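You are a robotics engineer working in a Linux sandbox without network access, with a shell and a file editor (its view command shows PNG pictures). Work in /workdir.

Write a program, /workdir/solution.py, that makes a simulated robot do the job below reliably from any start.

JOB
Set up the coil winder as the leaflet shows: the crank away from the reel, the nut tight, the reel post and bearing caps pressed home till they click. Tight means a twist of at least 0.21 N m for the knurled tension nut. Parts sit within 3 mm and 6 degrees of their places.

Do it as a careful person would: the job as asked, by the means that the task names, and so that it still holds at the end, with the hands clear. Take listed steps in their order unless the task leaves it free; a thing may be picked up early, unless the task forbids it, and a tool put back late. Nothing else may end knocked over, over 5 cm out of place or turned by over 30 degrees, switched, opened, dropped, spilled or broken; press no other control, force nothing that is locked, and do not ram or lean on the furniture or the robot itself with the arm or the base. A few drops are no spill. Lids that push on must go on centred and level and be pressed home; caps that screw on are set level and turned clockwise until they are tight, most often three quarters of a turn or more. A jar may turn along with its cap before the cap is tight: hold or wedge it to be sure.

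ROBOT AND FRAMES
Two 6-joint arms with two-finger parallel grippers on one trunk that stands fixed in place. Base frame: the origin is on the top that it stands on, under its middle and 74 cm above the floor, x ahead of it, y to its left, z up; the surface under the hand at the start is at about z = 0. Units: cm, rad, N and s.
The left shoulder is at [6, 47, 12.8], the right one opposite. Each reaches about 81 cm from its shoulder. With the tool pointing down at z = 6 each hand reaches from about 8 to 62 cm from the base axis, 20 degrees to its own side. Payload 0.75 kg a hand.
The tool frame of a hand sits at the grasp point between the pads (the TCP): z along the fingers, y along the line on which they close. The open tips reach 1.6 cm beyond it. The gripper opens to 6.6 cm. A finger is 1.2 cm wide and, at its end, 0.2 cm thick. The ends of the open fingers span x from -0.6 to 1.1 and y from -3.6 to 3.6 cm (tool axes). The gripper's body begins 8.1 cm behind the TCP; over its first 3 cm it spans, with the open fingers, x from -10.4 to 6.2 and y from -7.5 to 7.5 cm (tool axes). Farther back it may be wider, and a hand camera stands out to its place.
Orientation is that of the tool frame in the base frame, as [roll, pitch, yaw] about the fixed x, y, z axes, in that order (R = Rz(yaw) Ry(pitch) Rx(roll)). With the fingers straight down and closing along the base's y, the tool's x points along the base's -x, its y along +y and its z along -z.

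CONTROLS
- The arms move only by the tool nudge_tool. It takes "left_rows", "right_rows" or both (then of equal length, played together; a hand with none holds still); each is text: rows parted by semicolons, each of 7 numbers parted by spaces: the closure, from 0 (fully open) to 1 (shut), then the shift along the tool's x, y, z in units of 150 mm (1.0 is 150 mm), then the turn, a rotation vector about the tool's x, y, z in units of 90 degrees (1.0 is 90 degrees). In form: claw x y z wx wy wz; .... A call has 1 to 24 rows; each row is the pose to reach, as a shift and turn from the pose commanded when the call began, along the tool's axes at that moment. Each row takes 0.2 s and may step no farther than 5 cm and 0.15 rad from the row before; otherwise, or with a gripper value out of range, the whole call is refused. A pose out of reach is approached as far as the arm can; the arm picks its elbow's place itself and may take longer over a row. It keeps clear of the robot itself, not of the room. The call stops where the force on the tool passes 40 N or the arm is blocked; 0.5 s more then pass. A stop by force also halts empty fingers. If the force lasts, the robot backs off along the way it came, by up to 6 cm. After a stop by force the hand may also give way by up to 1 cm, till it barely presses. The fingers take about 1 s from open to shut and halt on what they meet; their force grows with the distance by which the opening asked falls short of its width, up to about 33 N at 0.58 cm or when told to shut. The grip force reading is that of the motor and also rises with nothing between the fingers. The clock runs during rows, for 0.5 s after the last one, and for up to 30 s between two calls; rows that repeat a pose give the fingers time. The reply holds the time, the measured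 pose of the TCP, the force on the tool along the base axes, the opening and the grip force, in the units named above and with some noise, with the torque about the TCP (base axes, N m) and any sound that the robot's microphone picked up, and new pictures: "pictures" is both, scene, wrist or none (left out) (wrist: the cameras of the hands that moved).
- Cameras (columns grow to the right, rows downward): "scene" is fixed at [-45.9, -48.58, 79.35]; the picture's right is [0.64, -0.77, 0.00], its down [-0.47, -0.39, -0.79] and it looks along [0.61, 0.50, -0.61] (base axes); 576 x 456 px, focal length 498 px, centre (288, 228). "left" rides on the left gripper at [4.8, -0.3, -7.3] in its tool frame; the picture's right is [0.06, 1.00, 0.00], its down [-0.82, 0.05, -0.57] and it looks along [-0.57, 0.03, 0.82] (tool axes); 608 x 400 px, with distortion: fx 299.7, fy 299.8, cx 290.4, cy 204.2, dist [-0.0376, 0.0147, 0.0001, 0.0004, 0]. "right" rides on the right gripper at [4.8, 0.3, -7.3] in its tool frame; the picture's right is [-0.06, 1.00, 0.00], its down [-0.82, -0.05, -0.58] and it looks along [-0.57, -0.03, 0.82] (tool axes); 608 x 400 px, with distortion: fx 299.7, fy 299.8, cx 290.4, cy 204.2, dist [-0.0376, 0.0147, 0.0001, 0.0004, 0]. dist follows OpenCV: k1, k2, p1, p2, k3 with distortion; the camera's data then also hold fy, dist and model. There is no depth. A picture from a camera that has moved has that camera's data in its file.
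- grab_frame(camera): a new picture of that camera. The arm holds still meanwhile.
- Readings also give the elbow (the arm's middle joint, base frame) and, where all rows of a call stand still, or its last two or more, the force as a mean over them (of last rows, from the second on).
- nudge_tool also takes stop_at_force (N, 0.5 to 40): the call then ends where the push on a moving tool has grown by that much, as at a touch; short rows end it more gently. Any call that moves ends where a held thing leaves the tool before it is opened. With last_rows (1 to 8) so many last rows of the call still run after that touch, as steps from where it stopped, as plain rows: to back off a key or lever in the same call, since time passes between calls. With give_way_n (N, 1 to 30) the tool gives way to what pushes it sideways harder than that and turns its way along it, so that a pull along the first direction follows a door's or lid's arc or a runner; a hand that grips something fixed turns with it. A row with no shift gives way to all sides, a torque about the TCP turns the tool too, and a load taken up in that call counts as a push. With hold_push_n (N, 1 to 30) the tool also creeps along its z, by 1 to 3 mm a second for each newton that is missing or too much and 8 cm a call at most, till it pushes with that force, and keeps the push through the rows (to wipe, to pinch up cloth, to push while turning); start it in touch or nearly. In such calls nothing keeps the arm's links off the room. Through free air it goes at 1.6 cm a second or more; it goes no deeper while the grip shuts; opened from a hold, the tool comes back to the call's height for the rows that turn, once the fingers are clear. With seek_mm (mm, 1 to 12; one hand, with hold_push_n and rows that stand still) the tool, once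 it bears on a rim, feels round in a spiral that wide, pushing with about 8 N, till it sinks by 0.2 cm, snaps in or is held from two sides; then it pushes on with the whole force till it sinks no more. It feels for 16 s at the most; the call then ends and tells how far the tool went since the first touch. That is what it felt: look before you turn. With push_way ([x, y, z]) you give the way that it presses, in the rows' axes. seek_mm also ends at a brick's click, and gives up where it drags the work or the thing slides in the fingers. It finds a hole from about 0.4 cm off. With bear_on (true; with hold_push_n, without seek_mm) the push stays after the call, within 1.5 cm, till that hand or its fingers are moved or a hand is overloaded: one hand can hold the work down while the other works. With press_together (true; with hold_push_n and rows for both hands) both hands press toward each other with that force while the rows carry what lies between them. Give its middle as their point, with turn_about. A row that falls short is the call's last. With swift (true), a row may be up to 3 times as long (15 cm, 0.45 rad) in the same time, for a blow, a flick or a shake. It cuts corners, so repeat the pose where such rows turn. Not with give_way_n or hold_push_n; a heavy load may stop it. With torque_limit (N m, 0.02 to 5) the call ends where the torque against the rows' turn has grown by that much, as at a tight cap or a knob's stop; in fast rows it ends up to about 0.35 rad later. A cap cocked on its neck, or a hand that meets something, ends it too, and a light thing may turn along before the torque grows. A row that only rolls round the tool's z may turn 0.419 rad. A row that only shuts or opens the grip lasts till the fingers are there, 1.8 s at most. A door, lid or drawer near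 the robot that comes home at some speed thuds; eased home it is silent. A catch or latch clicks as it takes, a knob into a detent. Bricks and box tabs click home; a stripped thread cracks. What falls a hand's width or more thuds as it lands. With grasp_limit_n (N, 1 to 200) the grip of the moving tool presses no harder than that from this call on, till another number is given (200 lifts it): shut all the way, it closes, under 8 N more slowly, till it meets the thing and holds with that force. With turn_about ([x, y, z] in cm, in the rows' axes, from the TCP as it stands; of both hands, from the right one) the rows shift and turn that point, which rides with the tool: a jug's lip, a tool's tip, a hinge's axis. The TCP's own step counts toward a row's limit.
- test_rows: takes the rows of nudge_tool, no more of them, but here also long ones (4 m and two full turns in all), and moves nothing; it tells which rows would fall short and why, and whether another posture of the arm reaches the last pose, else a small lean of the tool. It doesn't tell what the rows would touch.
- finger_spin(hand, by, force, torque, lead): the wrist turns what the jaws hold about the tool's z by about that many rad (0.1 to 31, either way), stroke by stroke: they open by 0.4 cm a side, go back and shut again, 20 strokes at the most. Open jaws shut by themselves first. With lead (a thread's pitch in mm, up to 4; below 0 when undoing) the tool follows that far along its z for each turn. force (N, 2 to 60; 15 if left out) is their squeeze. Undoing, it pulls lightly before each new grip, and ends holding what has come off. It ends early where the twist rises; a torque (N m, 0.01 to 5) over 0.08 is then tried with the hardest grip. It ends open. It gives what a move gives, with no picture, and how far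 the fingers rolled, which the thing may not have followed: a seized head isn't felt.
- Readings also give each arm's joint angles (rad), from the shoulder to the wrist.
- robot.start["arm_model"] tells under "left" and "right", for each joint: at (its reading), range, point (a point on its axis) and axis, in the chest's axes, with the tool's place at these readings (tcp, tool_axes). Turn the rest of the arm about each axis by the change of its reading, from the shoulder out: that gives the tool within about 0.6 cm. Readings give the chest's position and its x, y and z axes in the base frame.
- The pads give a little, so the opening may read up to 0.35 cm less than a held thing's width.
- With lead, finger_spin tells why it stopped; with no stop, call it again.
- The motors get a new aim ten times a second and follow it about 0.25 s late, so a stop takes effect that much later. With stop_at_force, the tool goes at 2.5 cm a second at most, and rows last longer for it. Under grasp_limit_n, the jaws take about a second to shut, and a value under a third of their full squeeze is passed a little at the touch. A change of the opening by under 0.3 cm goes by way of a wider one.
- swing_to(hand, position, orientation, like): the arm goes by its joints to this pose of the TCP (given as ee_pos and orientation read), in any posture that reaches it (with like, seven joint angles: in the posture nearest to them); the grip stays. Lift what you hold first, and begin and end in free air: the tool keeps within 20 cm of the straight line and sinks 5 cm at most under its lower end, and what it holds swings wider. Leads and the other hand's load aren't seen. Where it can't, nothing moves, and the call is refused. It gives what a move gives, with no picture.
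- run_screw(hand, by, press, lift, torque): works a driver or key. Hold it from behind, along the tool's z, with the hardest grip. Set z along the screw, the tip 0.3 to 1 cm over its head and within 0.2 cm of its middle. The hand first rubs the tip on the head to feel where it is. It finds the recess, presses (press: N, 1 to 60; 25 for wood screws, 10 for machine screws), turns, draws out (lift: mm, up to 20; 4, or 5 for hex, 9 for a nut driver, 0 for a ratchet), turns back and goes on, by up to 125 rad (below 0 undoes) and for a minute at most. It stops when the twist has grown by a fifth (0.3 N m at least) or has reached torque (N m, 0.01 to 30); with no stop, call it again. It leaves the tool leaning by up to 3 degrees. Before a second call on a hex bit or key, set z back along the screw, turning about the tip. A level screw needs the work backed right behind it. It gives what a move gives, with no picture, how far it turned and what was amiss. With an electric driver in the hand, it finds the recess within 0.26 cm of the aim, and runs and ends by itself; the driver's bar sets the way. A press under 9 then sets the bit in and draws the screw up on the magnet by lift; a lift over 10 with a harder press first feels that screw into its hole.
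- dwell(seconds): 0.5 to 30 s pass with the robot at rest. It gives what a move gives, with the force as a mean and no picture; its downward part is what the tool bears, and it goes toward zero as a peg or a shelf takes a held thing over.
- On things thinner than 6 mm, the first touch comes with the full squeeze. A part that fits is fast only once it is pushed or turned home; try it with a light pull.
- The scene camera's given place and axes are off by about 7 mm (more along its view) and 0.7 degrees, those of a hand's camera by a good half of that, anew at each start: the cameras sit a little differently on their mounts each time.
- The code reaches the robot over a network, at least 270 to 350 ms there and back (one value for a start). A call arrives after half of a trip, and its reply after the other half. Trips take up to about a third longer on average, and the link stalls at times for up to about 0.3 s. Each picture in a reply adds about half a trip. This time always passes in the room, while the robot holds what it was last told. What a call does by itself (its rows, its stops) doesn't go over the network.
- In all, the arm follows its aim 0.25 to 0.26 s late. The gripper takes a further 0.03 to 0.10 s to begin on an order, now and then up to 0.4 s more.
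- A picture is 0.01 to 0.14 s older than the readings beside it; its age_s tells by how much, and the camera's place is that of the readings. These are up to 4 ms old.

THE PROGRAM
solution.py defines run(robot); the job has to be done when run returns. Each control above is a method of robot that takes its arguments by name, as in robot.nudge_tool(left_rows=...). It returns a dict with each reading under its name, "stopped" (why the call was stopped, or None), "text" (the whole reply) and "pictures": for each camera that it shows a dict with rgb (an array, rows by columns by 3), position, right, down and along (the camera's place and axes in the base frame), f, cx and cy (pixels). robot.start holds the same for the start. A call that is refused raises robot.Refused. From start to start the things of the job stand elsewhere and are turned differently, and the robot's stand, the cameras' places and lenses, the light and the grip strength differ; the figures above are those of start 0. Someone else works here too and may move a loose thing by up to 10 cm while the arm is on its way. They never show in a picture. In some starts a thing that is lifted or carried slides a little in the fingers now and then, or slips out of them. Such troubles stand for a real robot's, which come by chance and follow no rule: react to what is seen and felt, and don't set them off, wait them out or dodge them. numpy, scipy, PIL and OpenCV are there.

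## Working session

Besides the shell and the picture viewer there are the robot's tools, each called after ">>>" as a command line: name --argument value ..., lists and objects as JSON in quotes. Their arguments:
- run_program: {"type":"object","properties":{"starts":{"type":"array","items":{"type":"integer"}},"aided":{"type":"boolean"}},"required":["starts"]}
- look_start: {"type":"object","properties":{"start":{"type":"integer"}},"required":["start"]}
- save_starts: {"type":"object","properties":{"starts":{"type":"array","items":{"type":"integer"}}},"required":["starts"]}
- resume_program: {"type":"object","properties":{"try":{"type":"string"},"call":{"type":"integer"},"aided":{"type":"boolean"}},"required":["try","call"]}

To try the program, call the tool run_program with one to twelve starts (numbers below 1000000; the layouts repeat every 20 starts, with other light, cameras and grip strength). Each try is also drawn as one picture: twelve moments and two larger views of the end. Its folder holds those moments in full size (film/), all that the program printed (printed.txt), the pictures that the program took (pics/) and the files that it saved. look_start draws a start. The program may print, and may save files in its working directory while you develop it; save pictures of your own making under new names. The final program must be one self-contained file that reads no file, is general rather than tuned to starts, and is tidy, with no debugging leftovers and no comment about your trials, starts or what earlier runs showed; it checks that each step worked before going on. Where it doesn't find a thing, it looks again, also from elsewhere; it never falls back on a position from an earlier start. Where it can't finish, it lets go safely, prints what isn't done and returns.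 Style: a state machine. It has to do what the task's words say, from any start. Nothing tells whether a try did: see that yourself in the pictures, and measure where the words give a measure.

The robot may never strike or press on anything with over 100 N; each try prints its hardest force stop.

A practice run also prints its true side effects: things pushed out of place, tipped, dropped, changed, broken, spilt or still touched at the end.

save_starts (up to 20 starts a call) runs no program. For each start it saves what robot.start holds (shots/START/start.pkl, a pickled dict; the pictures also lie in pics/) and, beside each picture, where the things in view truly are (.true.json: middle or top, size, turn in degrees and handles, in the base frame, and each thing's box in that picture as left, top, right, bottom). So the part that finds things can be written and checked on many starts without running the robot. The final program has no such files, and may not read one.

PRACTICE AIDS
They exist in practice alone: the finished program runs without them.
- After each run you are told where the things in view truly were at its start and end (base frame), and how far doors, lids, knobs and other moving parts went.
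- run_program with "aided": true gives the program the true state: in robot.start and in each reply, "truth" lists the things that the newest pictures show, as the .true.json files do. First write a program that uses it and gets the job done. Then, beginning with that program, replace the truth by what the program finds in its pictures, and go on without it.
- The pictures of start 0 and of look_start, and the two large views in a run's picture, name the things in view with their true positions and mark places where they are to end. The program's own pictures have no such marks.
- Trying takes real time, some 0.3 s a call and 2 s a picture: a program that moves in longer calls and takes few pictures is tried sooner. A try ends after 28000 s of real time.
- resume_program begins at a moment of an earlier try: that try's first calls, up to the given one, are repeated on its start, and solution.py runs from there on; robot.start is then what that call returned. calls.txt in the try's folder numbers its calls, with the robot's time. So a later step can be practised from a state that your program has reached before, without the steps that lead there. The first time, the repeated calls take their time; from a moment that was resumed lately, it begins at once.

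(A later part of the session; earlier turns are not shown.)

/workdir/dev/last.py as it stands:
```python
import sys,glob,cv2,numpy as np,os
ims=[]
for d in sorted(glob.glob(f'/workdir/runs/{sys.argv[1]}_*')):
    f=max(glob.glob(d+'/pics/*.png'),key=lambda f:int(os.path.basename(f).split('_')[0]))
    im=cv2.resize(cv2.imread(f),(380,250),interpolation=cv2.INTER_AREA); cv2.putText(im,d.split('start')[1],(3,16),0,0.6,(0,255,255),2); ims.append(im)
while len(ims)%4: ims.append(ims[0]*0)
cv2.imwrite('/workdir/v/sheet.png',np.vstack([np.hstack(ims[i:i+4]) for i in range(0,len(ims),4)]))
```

>>> run_program --starts '[280,281,282,283,284,285,286,287,288,289]'

```text
start 280: the program ran to its end; ended at 1493 s after 763 calls; force stops 0; side effects: none; picture: runs/048_start280/film.png
truly, at the start (base frame, cm): winder upright middle [19.3, 17.6, 3.9], turned 133.0 degrees; winder upright middle [36.3, 4.3, 3.9], turned -170.0 degrees; crank mandrel middle [28.1, -34.1, 3.0], turned -90.0 degrees; cork brake disc middle [3.2, 19.4, 0.4], turned 97.0 degrees; copper wire reel middle [19.9, 30.7, 2.0], turned -72.0 degrees; blue collar middle [2.5, 33.7, 0.6], turned -6.0 degrees; guide pin middle [30.0, 6.4, 2.3], turned 25.0 degrees; guide roller middle [33.0, -1.5, 1.0], turned 31.0 degrees; guide pin middle [37.8, -9.0, 2.3], turned 30.0 degrees; guide roller middle [37.0, -32.0, 1.0], turned -85.0 degrees; bearing cap middle [20.6, -28.3, 0.9], turned 30.0 degrees; bearing cap middle [10.3, -5.4, 0.9], turned -73.0 degrees; reel post middle [28.9, 37.3, 4.7], turned 7.0 degrees; knurled tension nut middle [27.7, 31.0, 0.7], turned 154.0 degrees; leaflet middle [52.5, -7.4, 13.3], turned -96.0 degrees; g clamp middle [47.5, 35.0, 1.3], turned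 82.0 degrees
truly, at the end (base frame, cm): winder upright middle [18.6, -6.0, 4.7], turned 90.0 degrees; winder upright middle [18.6, -17.4, 4.7], turned 91.0 degrees; crank mandrel middle [18.6, -13.3, 7.7], turned -90.0 degrees; cork brake disc middle [23.8, 3.6, 3.2], turned -161.0 degrees; copper wire reel middle [23.8, 3.6, 5.6], turned -2.0 degrees; blue collar middle [23.8, 3.6, 8.2], turned -39.0 degrees; guide pin middle [26.4, -10.4, 3.1], turned 124.0 degrees; guide roller middle [26.4, -10.4, 3.4], turned -27.0 degrees; guide roller middle [26.3, -3.4, 3.4], turned 159.0 degrees; bearing cap middle [18.6, -6.0, 8.7], turned -90.0 degrees; bearing cap middle [18.6, -17.4, 8.7], turned 90.0 degrees; knurled tension nut middle [23.8, 3.6, 9.5], turned -115.0 degrees; g clamp middle [47.5, 35.0, 1.3], turned 82.0 degrees; yellow bead pack middle [49.5, 51.5, 1.8], turned 5.0 degrees; adjustable spanner middle [49.5, -49.0, 0.8], turned -98.0 degrees; red hook pack middle [57.2, 34.0, 1.8], turned -88.0 degrees
Setback in state insert: the winder upright did not go into its seat
The coil winder is set up.

start 281: the program ran to its end; ended at 1279 s after 703 calls; force stops 0; side effects: none; picture: runs/048_start281/film.png
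truly, at the start (base frame, cm): winder upright middle [31.0, 46.9, 3.9], turned -32.0 degrees; winder upright middle [11.6, 23.5, 3.9], turned 142.0 degrees; crank mandrel middle [33.1, -29.1, 3.0], turned -90.0 degrees; cork brake disc middle [13.7, -6.4, 0.4], turned -9.0 degrees; copper wire reel middle [30.5, 36.3, 2.0], turned 107.0 degrees; blue collar middle [48.0, 24.5, 0.6], turned -104.0 degrees; guide pin middle [16.3, 0.0, 2.3], turned 164.0 degrees; guide roller middle [40.2, -16.7, 1.0], turned -150.0 degrees; guide pin middle [4.8, 14.4, 2.3], turned 126.0 degrees; guide roller middle [11.4, -19.5, 1.0], turned -110.0 degrees; bearing cap middle [37.6, -9.6, 0.9], turned 82.0 degrees; reel post middle [36.3, 11.0, 4.7], turned -110.0 degrees; knurled tension nut middle [3.7, 33.5, 0.7], turned 10.0 degrees; leaflet middle [55.9, -5.8, 13.3], turned -97.0 degrees; g clamp middle [52.5, 40.0, 1.3], turned 82.0 degrees; grey felt pack middle [62.0, 27.0, 1.8], turned -93.0 degrees
truly, at the end (base frame, cm): winder upright middle [23.6, -12.4, 4.7], turned 90.0 degrees; winder upright middle [23.6, -1.0, 4.7], turned -90.0 degrees; crank mandrel middle [23.6, -8.4, 7.7], turned -90.0 degrees; cork brake disc middle [28.8, 8.6, 3.2], turned -131.0 degrees; copper wire reel middle [28.8, 8.6, 5.6], turned 5.0 degrees; blue collar middle [28.8, 8.6, 8.2], turned -163.0 degrees; guide pin middle [31.4, -5.4, 3.1], turned -50.0 degrees; guide roller middle [31.4, -5.4, 3.4], turned -137.0 degrees; guide pin middle [31.4, 1.6, 3.1], turned -130.0 degrees; guide roller middle [31.4, 1.6, 3.4], turned 142.0 degrees; bearing cap middle [23.6, -12.4, 8.7], turned 89.0 degrees; bearing cap middle [23.6, -1.0, 8.7], turned -91.0 degrees; knurled tension nut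 middle [28.8, 8.6, 9.5], turned -45.0 degrees; g clamp middle [52.5, 40.0, 1.3], turned 82.0 degrees; adjustable spanner middle [54.5, -44.0, 0.8], turned -98.0 degrees; yellow bead pack middle [54.5, 56.5, 1.8], turned 5.0 degrees
The coil winder is set up.

start 282: the program ran to its end; ended at 1383 s after 760 calls; force stops 0; side effects: none; picture: runs/048_start282/film.png
truly, at the start (base frame, cm): winder upright middle [43.9, 38.4, 0.8], turned -34.0 degrees; winder upright middle [27.8, 55.7, 3.9], turned 15.0 degrees; crank mandrel middle [33.1, -19.1, 3.0], turned -90.0 degrees; cork brake disc middle [17.8, 24.4, 0.4], turned 106.0 degrees; copper wire reel middle [6.6, 8.5, 2.0], turned -19.0 degrees; blue collar middle [26.8, 46.3, 0.6], turned 107.0 degrees; guide pin middle [12.5, 22.9, 2.3], turned 20.0 degrees; guide roller middle [21.5, -30.2, 1.0], turned -53.0 degrees; guide pin middle [11.5, 34.6, 0.6], turned 11.0 degrees; guide roller middle [11.8, -9.0, 1.0], turned -133.0 degrees; bearing cap middle [40.4, -28.6, 0.9], turned -32.0 degrees; bearing cap middle [37.2, 6.6, 0.9], turned -79.0 degrees; reel post middle [24.7, 35.8, 4.7], turned 17.0 degrees; knurled tension nut middle [36.1, 23.5, 0.7], turned 27.0 degrees; copper elbow middle [52.5, -50.0, 1.3], turned -50.0 degrees; adjustable spanner middle [54.5, -34.0, 0.8], turned -98.0 degrees
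truly, at the end (base frame, cm): winder upright middle [23.6, -2.4, 4.7], turned -90.0 degrees; winder upright middle [23.6, 9.0, 4.7], turned -90.0 degrees; crank mandrel middle [23.6, 1.7, 7.7], turned -90.0 degrees; cork brake disc middle [28.8, 18.6, 3.2], turned 5.0 degrees; copper wire reel middle [28.8, 18.6, 5.6], turned 1.0 degrees; blue collar middle [28.8, 18.6, 8.2], turned 133.0 degrees; guide pin middle [31.4, 11.6, 3.1], turned 79.0 degrees; guide roller middle [31.4, 4.6, 3.4], turned 126.0 degrees; guide pin middle [31.4, 4.6, 3.1], turned 15.0 degrees; guide roller middle [31.3, 11.6, 3.4], turned -97.0 degrees; bearing cap middle [23.6, 9.0, 8.7], turned -90.0 degrees; bearing cap middle [23.6, -2.4, 8.7], turned 90.0 degrees; knurled tension nut middle [28.8, 18.6, 9.5], turned 170.0 degrees; copper elbow middle [52.5, -50.0, 1.3], turned -50.0 degrees; g clamp middle [52.5, 50.0, 1.3], turned 82.0 degrees; adjustable spanner middle [54.5, -34.0, 0.8], turned -98.0 degrees
The coil winder is set up.

start 283: the program ran to its end; ended at 1221 s after 690 calls; force stops 0; side effects: none; picture: runs/048_start283/film.png
truly, at the start (base frame, cm): winder upright middle [13.4, 3.8, 3.9], turned 144.0 degrees; winder upright middle [40.0, 7.5, 3.9], turned 118.0 degrees; crank mandrel middle [33.1, -29.1, 3.0], turned -90.0 degrees; cork brake disc middle [29.7, 42.3, 0.4], turned -62.0 degrees; copper wire reel middle [10.6, 17.2, 2.0], turned -166.0 degrees; blue collar middle [6.9, 29.5, 0.6], turned 109.0 degrees; guide pin middle [37.0, 3.4, 2.3], turned -38.0 degrees; guide roller middle [10.8, -5.4, 1.0], turned -13.0 degrees; guide pin middle [25.3, 15.9, 2.3], turned 148.0 degrees; guide roller middle [22.7, -31.5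, 1.0], turned 64.0 degrees; bearing cap middle [10.2, -30.8, 0.9], turned 54.0 degrees; bearing cap middle [38.4, -5.5, 0.9], turned 72.0 degrees; reel post middle [18.4, 18.7, 4.7], turned 83.0 degrees; knurled tension nut middle [50.2, 25.1, 0.7], turned 55.0 degrees; leaflet middle [56.7, -6.5, 13.3], turned -93.0 degrees; g clamp middle [52.5, 40.0, 1.3], turned 82.0 degrees
truly, at the end (base frame, cm): winder upright middle [23.6, -1.0, 4.7], turned 90.0 degrees; winder upright middle [23.6, -12.4, 4.7], turned 90.0 degrees; crank mandrel middle [23.6, -8.3, 7.7], turned -90.0 degrees; copper wire reel middle [28.8, 8.6, 5.6], turned 124.0 degrees; blue collar middle [28.8, 8.6, 8.2], turned 20.0 degrees; guide roller middle [31.4, 1.6, 3.4], turned 81.0 degrees; guide pin middle [31.4, 1.6, 3.1], turned -86.0 degrees; guide roller middle [31.4, -5.4, 3.4], turned 175.0 degrees; bearing cap middle [23.6, -1.0, 8.7], turned 90.0 degrees; bearing cap middle [23.6, -12.4, 8.7], turned 90.0 degrees; knurled tension nut middle [28.8, 8.6, 9.5], turned 77.0 degrees; g clamp middle [52.5, 40.0, 1.3], turned 82.0 degrees; adjustable spanner middle [54.5, -44.0, 0.8], turned -98.0 degrees; yellow bead pack middle [54.5, 56.5, 1.8], turned 5.0 degrees; copper elbow middle [52.5, -60.0, 1.3], turned -50.0 degrees; red hook pack middle [62.2, 39.0, 1.8], turned -88.0 degrees
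The coil winder is set up.

start 284: the program ran to its end; ended at 1187 s after 661 calls; force stops 0; side effects: none; picture: runs/048_start284/film.png
truly, at the start (base frame, cm): winder upright middle [26.7, 14.1, 3.9], turned -97.0 degrees; winder upright middle [10.1, 14.0, 3.9], turned -35.0 degrees; crank mandrel middle [33.1, -29.1, 3.0], turned -90.0 degrees; cork brake disc middle [18.9, 23.4, 0.4], turned 158.0 degrees; copper wire reel middle [7.8, 33.4, 2.0], turned -98.0 degrees; blue collar middle [7.7, 21.1, 0.6], turned -33.0 degrees; guide pin middle [17.1, 17.1, 2.3], turned -168.0 degrees; guide roller middle [12.5, -20.5, 1.0], turned -141.0 degrees; guide pin middle [16.5, 5.0, 2.3], turned 163.0 degrees; guide roller middle [36.2, -49.7, 1.0], turned -140.0 degrees; bearing cap middle [26.2, -22.3, 0.9], turned -36.0 degrees; bearing cap middle [39.5, 3.1, 0.9], turned -140.0 degrees; reel post middle [41.6, 38.4, 4.7], turned -22.0 degrees; knurled tension nut middle [17.7, 30.3, 0.7], turned 167.0 degrees; adjustable spanner middle [54.5, -44.0, 0.8], turned -98.0 degrees; copper elbow middle [52.5, -60.0, 1.3], turned -50.0 degrees
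truly, at the end (base frame, cm): winder upright middle [23.6, -12.4, 4.7], turned -90.0 degrees; winder upright middle [23.6, -1.0, 4.7], turned -90.0 degrees; crank mandrel middle [23.6, -8.4, 7.7], turned -90.0 degrees; cork brake disc middle [28.8, 8.6, 3.2], turned 129.0 degrees; copper wire reel middle [28.8, 8.6, 5.6], turned -130.0 degrees; blue collar middle [28.8, 8.6, 8.2], turned -117.0 degrees; guide pin middle [31.4, 1.6, 3.1], turned 22.0 degrees; guide roller middle [31.4, 1.6, 3.4], turned 111.0 degrees; guide pin middle [31.4, -5.4, 3.1], turned 139.0 degrees; guide roller middle [31.4, -5.3, 3.4], turned 22.0 degrees; bearing cap middle [23.6, -1.0, 8.7], turned 90.0 degrees; bearing cap middle [23.6, -12.4, 8.7], turned -91.0 degrees; knurled tension nut middle [28.8, 8.6, 9.5], turned 54.0 degrees; g clamp middle [52.5, 40.0, 1.3], turned 82.0 degrees; adjustable spanner middle [54.5, -44.0, 0.8], turned -98.0 degrees; yellow bead pack middle [54.5, 56.5, 1.8], turned 5.0 degrees
The coil winder is set up.

start 285: the program ran to its end; ended at 1204 s after 689 calls; force stops 0; side effects: none; picture: runs/048_start285/film.png
truly, at the start (base frame, cm): winder upright middle [36.5, 10.5, 3.9], turned 163.0 degrees; winder upright middle [39.4, 3.7, 3.9], turned -147.0 degrees; crank mandrel middle [33.1, -29.1, 3.0], turned -90.0 degrees; cork brake disc middle [16.7, 35.5, 0.4], turned -68.0 degrees; copper wire reel middle [39.8, 34.2, 2.0], turned -44.0 degrees; blue collar middle [7.4, 23.7, 0.6], turned -147.0 degrees; guide pin middle [13.5, 35.4, 2.3], turned 99.0 degrees; guide roller middle [21.8, -24.3, 1.0], turned -172.0 degrees; guide pin middle [33.3, 39.4, 2.3], turned -5.0 degrees; guide roller middle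 [10.4, -11.8, 1.0], turned 11.0 degrees; bearing cap middle [26.7, -46.1, 0.9], turned -150.0 degrees; bearing cap middle [16.8, -33.4, 0.9], turned 105.0 degrees; reel post middle [13.9, 8.8, 4.7], turned -40.0 degrees; knurled tension nut middle [8.8, 17.7, 0.7], turned 7.0 degrees; adjustable spanner middle [54.5, -44.0, 0.8], turned -98.0 degrees; copper elbow middle [52.5, -60.0, 1.3], turned -50.0 degrees
truly, at the end (base frame, cm): winder upright middle [23.6, -1.0, 4.7], turned 90.0 degrees; winder upright middle [23.6, -12.4, 4.7], turned 90.0 degrees; crank mandrel middle [23.6, -8.3, 7.7], turned -90.0 degrees; copper wire reel middle [28.8, 8.6, 5.6], turned -74.0 degrees; blue collar middle [28.8, 8.6, 8.2], turned -32.0 degrees; guide pin middle [31.4, -5.4, 3.1], turned -139.0 degrees; guide roller middle [31.4, 1.6, 3.4], turned 109.0 degrees; guide pin middle [31.4, 1.6, 3.1], turned 45.0 degrees; guide roller middle [31.4, -5.4, 3.4], turned 158.0 degrees; bearing cap middle [23.6, -1.0, 8.7], turned -90.0 degrees; bearing cap middle [23.6, -12.4, 8.7], turned 90.0 degrees; knurled tension nut middle [28.8, 8.6, 9.5], turned 60.0 degrees; g clamp middle [52.5, 40.0, 1.3], turned 82.0 degrees; adjustable spanner middle [54.5, -44.0, 0.8], turned -98.0 degrees; yellow bead pack middle [54.5, 56.5, 1.8], turned 5.0 degrees; copper elbow middle [52.5, -60.0, 1.3], turned -50.0 degrees
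The coil winder is set up.

start 286: the program ran to its end; ended at 1246 s after 652 calls; force stops 0; side effects: none; picture: runs/048_start286/film.png
truly, at the start (base frame, cm): winder upright middle [10.9, 14.1, 3.9], turned 102.0 degrees; winder upright middle [34.8, 35.3, 3.9], turned -143.0 degrees; crank mandrel middle [33.1, -29.1, 3.0], turned -90.0 degrees; cork brake disc middle [26.0, 45.0, 0.4], turned -179.0 degrees; copper wire reel middle [22.3, 25.8, 2.0], turned -82.0 degrees; blue collar middle [39.8, 42.1, 0.6], turned -117.0 degrees; guide pin middle [27.7, 37.4, 2.3], turned -106.0 degrees; guide roller middle [24.9, -24.4, 1.0], turned 90.0 degrees; guide pin middle [36.4, -17.6, 2.3], turned 137.0 degrees; guide roller middle [7.9, -5.0, 1.0], turned -130.0 degrees; bearing cap middle [24.4, -29.2, 0.9], turned -109.0 degrees; bearing cap middle [38.4, -10.9, 0.9], turned 147.0 degrees; reel post middle [22.3, 15.3, 4.7], turned -106.0 degrees; knurled tension nut middle [5.0, 22.3, 0.7], turned -138.0 degrees; leaflet middle [55.8, -4.1, 13.3], turned -96.0 degrees; g clamp middle [52.5, 40.0, 1.3], turned 82.0 degrees
truly, at the end (base frame, cm): winder upright middle [23.6, -12.4, 4.7], turned -90.0 degrees; winder upright middle [23.6, -1.0, 4.7], turned -90.0 degrees; crank mandrel middle [23.6, -8.4, 7.7], turned -90.0 degrees; copper wire reel middle [28.8, 8.6, 5.6], turned 173.0 degrees; blue collar middle [28.8, 8.6, 8.2], turned -151.0 degrees; guide pin middle [31.4, 1.6, 3.1], turned 117.0 degrees; guide roller middle [31.4, 1.7, 3.4], turned -5.0 degrees; guide pin middle [31.4, -5.4, 3.1], turned -55.0 degrees; guide roller middle [31.4, -5.4, 3.4], turned 61.0 degrees; bearing cap middle [23.6, -1.0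, 8.7], turned -90.0 degrees; bearing cap middle [23.6, -12.4, 8.7], turned -90.0 degrees; knurled tension nut middle [28.8, 8.6, 9.5], turned 149.0 degrees; g clamp middle [52.5, 40.0, 1.3], turned 82.0 degrees; adjustable spanner middle [54.5, -44.0, 0.8], turned -98.0 degrees; yellow bead pack middle [54.5, 56.5, 1.8], turned 5.0 degrees; red hook pack middle [62.2, 39.0, 1.8], turned -88.0 degrees
The coil winder is set up.

start 287: the program ran to its end; ended at 1139 s after 628 calls; force stops 0; side effects: none; picture: runs/048_start287/film.png
truly, at the start (base frame, cm): winder upright middle [23.5, 23.9, 3.9], turned -149.0 degrees; winder upright middle [42.2, 26.5, 3.9], turned 137.0 degrees; crank mandrel middle [33.1, -29.1, 3.0], turned -90.0 degrees; cork brake disc middle [20.7, 18.1, 0.4], turned 168.0 degrees; copper wire reel middle [37.0, 45.3, 2.0], turned 102.0 degrees; blue collar middle [17.3, 28.1, 0.6], turned -1.0 degrees; guide pin middle [34.7, 38.7, 2.3], turned -71.0 degrees; guide roller middle [16.3, -30.6, 1.0], turned 80.0 degrees; guide pin middle [22.9, 34.6, 2.3], turned -64.0 degrees; guide roller middle [39.2, -19.9, 1.0], turned -102.0 degrees; bearing cap middle [38.9, -11.8, 0.9], turned 85.0 degrees; bearing cap middle [39.4, -1.3, 0.9], turned -113.0 degrees; reel post middle [38.0, 14.0, 4.7], turned 48.0 degrees; knurled tension nut middle [23.3, 45.7, 0.7], turned 127.0 degrees; adjustable spanner middle [54.5, -44.0, 0.8], turned -98.0 degrees; copper elbow middle [52.5, -60.0, 1.3], turned -50.0 degrees
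truly, at the end (base frame, cm): winder upright middle [23.6, -1.0, 4.7], turned -90.0 degrees; winder upright middle [23.6, -12.4, 4.7], turned 90.0 degrees; crank mandrel middle [23.6, -8.2, 7.7], turned -90.0 degrees; cork brake disc middle [28.8, 8.6, 3.2], turned 131.0 degrees; copper wire reel middle [28.8, 8.6, 5.6], turned 134.0 degrees; blue collar middle [28.8, 8.6, 8.2], turned 65.0 degrees; guide pin middle [31.4, -5.4, 3.1], turned 121.0 degrees; guide roller middle [31.4, 1.6, 3.4], turned 13.0 degrees; guide pin middle [31.4, 1.6, 3.1], turned 2.0 degrees; guide roller middle [31.4, -5.4, 3.4], turned -5.0 degrees; bearing cap middle [23.6, -1.0, 8.7], turned 90.0 degrees; bearing cap middle [23.6, -12.4, 8.7], turned -90.0 degrees; knurled tension nut middle [28.8, 8.6, 9.5], turned -179.0 degrees; g clamp middle [52.5, 40.0, 1.3], turned 82.0 degrees; adjustable spanner middle [54.5, -44.0, 0.8], turned -98.0 degrees; yellow bead pack middle [54.5, 56.5, 1.8], turned 5.0 degrees
The coil winder is set up.

start 288: the program ran to its end; ended at 1147 s after 639 calls; force stops 0; side effects: none; picture: runs/048_start288/film.png
truly, at the start (base frame, cm): winder upright middle [22.5, 25.4, 3.9], turned 41.0 degrees; winder upright middle [47.6, 23.2, 3.9], turned -90.0 degrees; crank mandrel middle [33.1, -29.1, 3.0], turned -90.0 degrees; cork brake disc middle [41.7, 27.7, 0.4], turned 179.0 degrees; copper wire reel middle [6.8, 18.6, 2.0], turned 171.0 degrees; blue collar middle [17.7, 35.8, 0.6], turned -166.0 degrees; guide pin middle [14.6, 29.8, 2.3], turned -57.0 degrees; guide roller middle [8.6, -7.6, 1.0], turned 46.0 degrees; guide pin middle [14.5, 14.7, 2.3], turned -168.0 degrees; guide roller middle [34.3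, -47.2, 1.0], turned -43.0 degrees; bearing cap middle [38.3, -7.4, 0.9], turned -146.0 degrees; bearing cap middle [46.2, -30.0, 0.9], turned 118.0 degrees; reel post middle [36.6, 36.0, 4.7], turned -145.0 degrees; knurled tension nut middle [23.7, 34.6, 0.7], turned 99.0 degrees; leaflet middle [53.4, -2.0, 13.3], turned -90.0 degrees; g clamp middle [52.5, 40.0, 1.3], turned 82.0 degrees
truly, at the end (base frame, cm): winder upright middle [23.6, -1.0, 4.7], turned 90.0 degrees; winder upright middle [23.6, -12.4, 4.7], turned -90.0 degrees; crank mandrel middle [23.7, -8.3, 7.7], turned -90.0 degrees; cork brake disc middle [28.8, 8.6, 3.2], turned -150.0 degrees; copper wire reel middle [28.8, 8.6, 5.6], turned 115.0 degrees; blue collar middle [28.8, 8.6, 8.2], turned 121.0 degrees; guide pin middle [31.4, -5.4, 3.1], turned 103.0 degrees; guide roller middle [31.4, -5.4, 3.4], turned -155.0 degrees; guide pin middle [31.4, 1.6, 3.1], turned -57.0 degrees; guide roller middle [31.4, 1.6, 3.4], turned -73.0 degrees; bearing cap middle [23.6, -12.4, 8.7], turned 90.0 degrees; bearing cap middle [23.6, -1.0, 8.7], turned -90.0 degrees; knurled tension nut middle [28.8, 8.6, 9.5], turned 11.0 degrees; g clamp middle [52.5, 40.0, 1.3], turned 82.0 degrees; adjustable spanner middle [54.5, -44.0, 0.8], turned -98.0 degrees; yellow bead pack middle [54.5, 56.5, 1.8], turned 5.0 degrees
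The coil winder is set up.

start 289: the program ran to its end; ended at 1411 s after 717 calls; force stops 0; side effects: none; picture: runs/048_start289/film.png
truly, at the start (base frame, cm): winder upright middle [30.9, 53.7, 3.9], turned -52.0 degrees; winder upright middle [19.0, 51.7, 3.9], turned -73.0 degrees; crank mandrel middle [33.1, -19.1, 3.0], turned -90.0 degrees; cork brake disc middle [6.5, 12.2, 0.4], turned -8.0 degrees; copper wire reel middle [8.2, 21.1, 2.0], turned -95.0 degrees; blue collar middle [20.2, 40.3, 0.6], turned -119.0 degrees; guide pin middle [38.0, 7.3, 2.3], turned 48.0 degrees; guide roller middle [12.6, -26.1, 1.0], turned 112.0 degrees; guide pin middle [7.8, 36.4, 2.3], turned -43.0 degrees; guide roller middle [26.3, -23.9, 1.0], turned 59.0 degrees; bearing cap middle [13.0, -1.0, 0.9], turned -172.0 degrees; bearing cap middle [42.1, -26.9, 0.9], turned -146.0 degrees; reel post middle [17.8, 31.6, 4.7], turned 44.0 degrees; knurled tension nut middle [40.3, 18.4, 0.7], turned -49.0 degrees; copper elbow middle [52.5, -50.0, 1.3], turned -50.0 degrees; adjustable spanner middle [54.5, -34.0, 0.8], turned -98.0 degrees
truly, at the end (base frame, cm): winder upright middle [23.6, 9.0, 4.7], turned -90.0 degrees; winder upright middle [23.6, -2.4, 4.7], turned 90.0 degrees; crank mandrel middle [23.6, 1.8, 7.7], turned -90.0 degrees; copper wire reel middle [28.8, 18.6, 5.6], turned 24.0 degrees; blue collar middle [28.8, 18.6, 8.2], turned -87.0 degrees; guide pin middle [31.4, 11.6, 3.1], turned 82.0 degrees; guide roller middle [31.3, 11.6, 3.4], turned -98.0 degrees; guide roller middle [31.4, 4.5, 3.4], turned 116.0 degrees; bearing cap middle [23.6, 9.0, 8.7], turned 90.0 degrees; bearing cap middle [23.6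, -2.4, 8.7], turned -90.0 degrees; knurled tension nut middle [28.8, 18.6, 9.5], turned 134.0 degrees; g clamp middle [52.5, 50.0, 1.3], turned 82.0 degrees; copper elbow middle [52.5, -50.0, 1.3], turned -50.0 degrees; adjustable spanner middle [54.5, -34.0, 0.8], turned -98.0 degrees; red hook pack middle [62.2, 49.0, 1.8], turned -88.0 degrees; yellow bead pack middle [54.5, 66.5, 1.8], turned 5.0 degrees
Setback in state carry: the left arm stopped: stopped in row 1 (left hand): the held thing left the tool; the commanded pose is now the measured one
The coil winder is set up.
```

```bash
cd /workdir; ./py dev/last.py 048; cmp solution.py /tmp/final6.py && echo same; grep -H "Setback\|Not done\|No way" runs/04[678]_*/printed.txt | cut -c1-170
```

```text
same
runs/047_start291/printed.txt:Setback in state carry: the reel post is not in the grip as it was
runs/047_start291/printed.txt:Setback in state carry: the reel post is not in the grip as it was
runs/047_start291/printed.txt:Setback in state insert: the reel post did not go into its seat
runs/047_start291/printed.txt:Setback in state carry: the right arm stopped: stopped in row 8 (right hand): the held thing left the tool; the commanded pose is now the me
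runs/047_start293/printed.txt:Setback in state insert: the reel post did not go into its seat
runs/047_start293/printed.txt:Setback in state insert: the cork brake disc met no seat
runs/047_start293/printed.txt:Setback in state carry: the left arm stopped: stopped in row 1 (left hand): the held thing left the tool; the commanded pose is now the meas
runs/047_start297/printed.txt:Setback in state carry: the right arm stopped: stopped in row 2 (right hand): the held thing left the tool; the commanded pose is now the me
runs/047_start297/printed.txt:Setback in state carry: the right arm stopped: stopped in row 9 (right hand): the held thing left the tool; the commanded pose is now the me
runs/048_start280/printed.txt:Setback in state insert: the winder upright did not go into its seat
runs/048_start289/printed.txt:Setback in state carry: the left arm stopped: stopped in row 1 (left hand): the held thing left the tool; the commanded pose is now the meas
```

View /workdir/v/sheet.png

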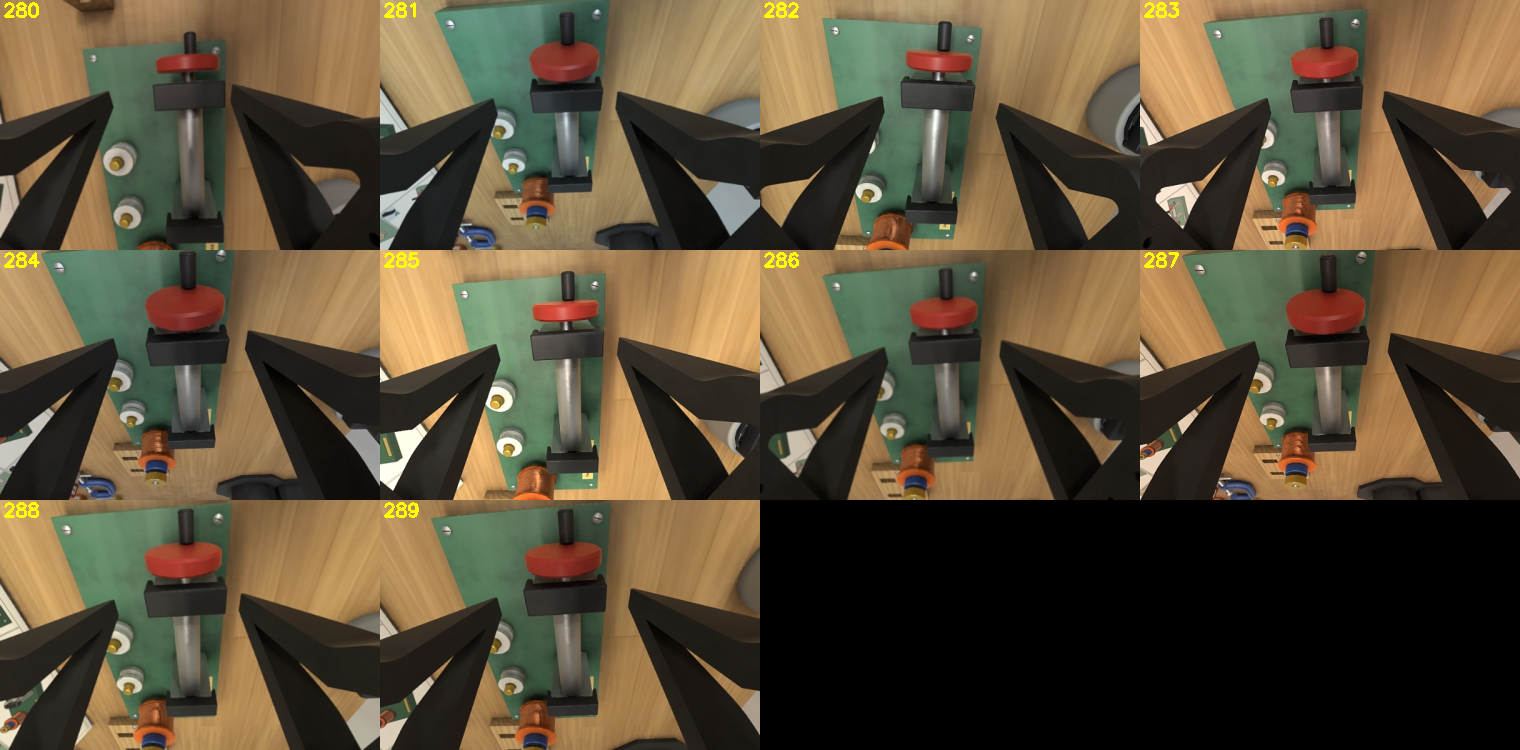

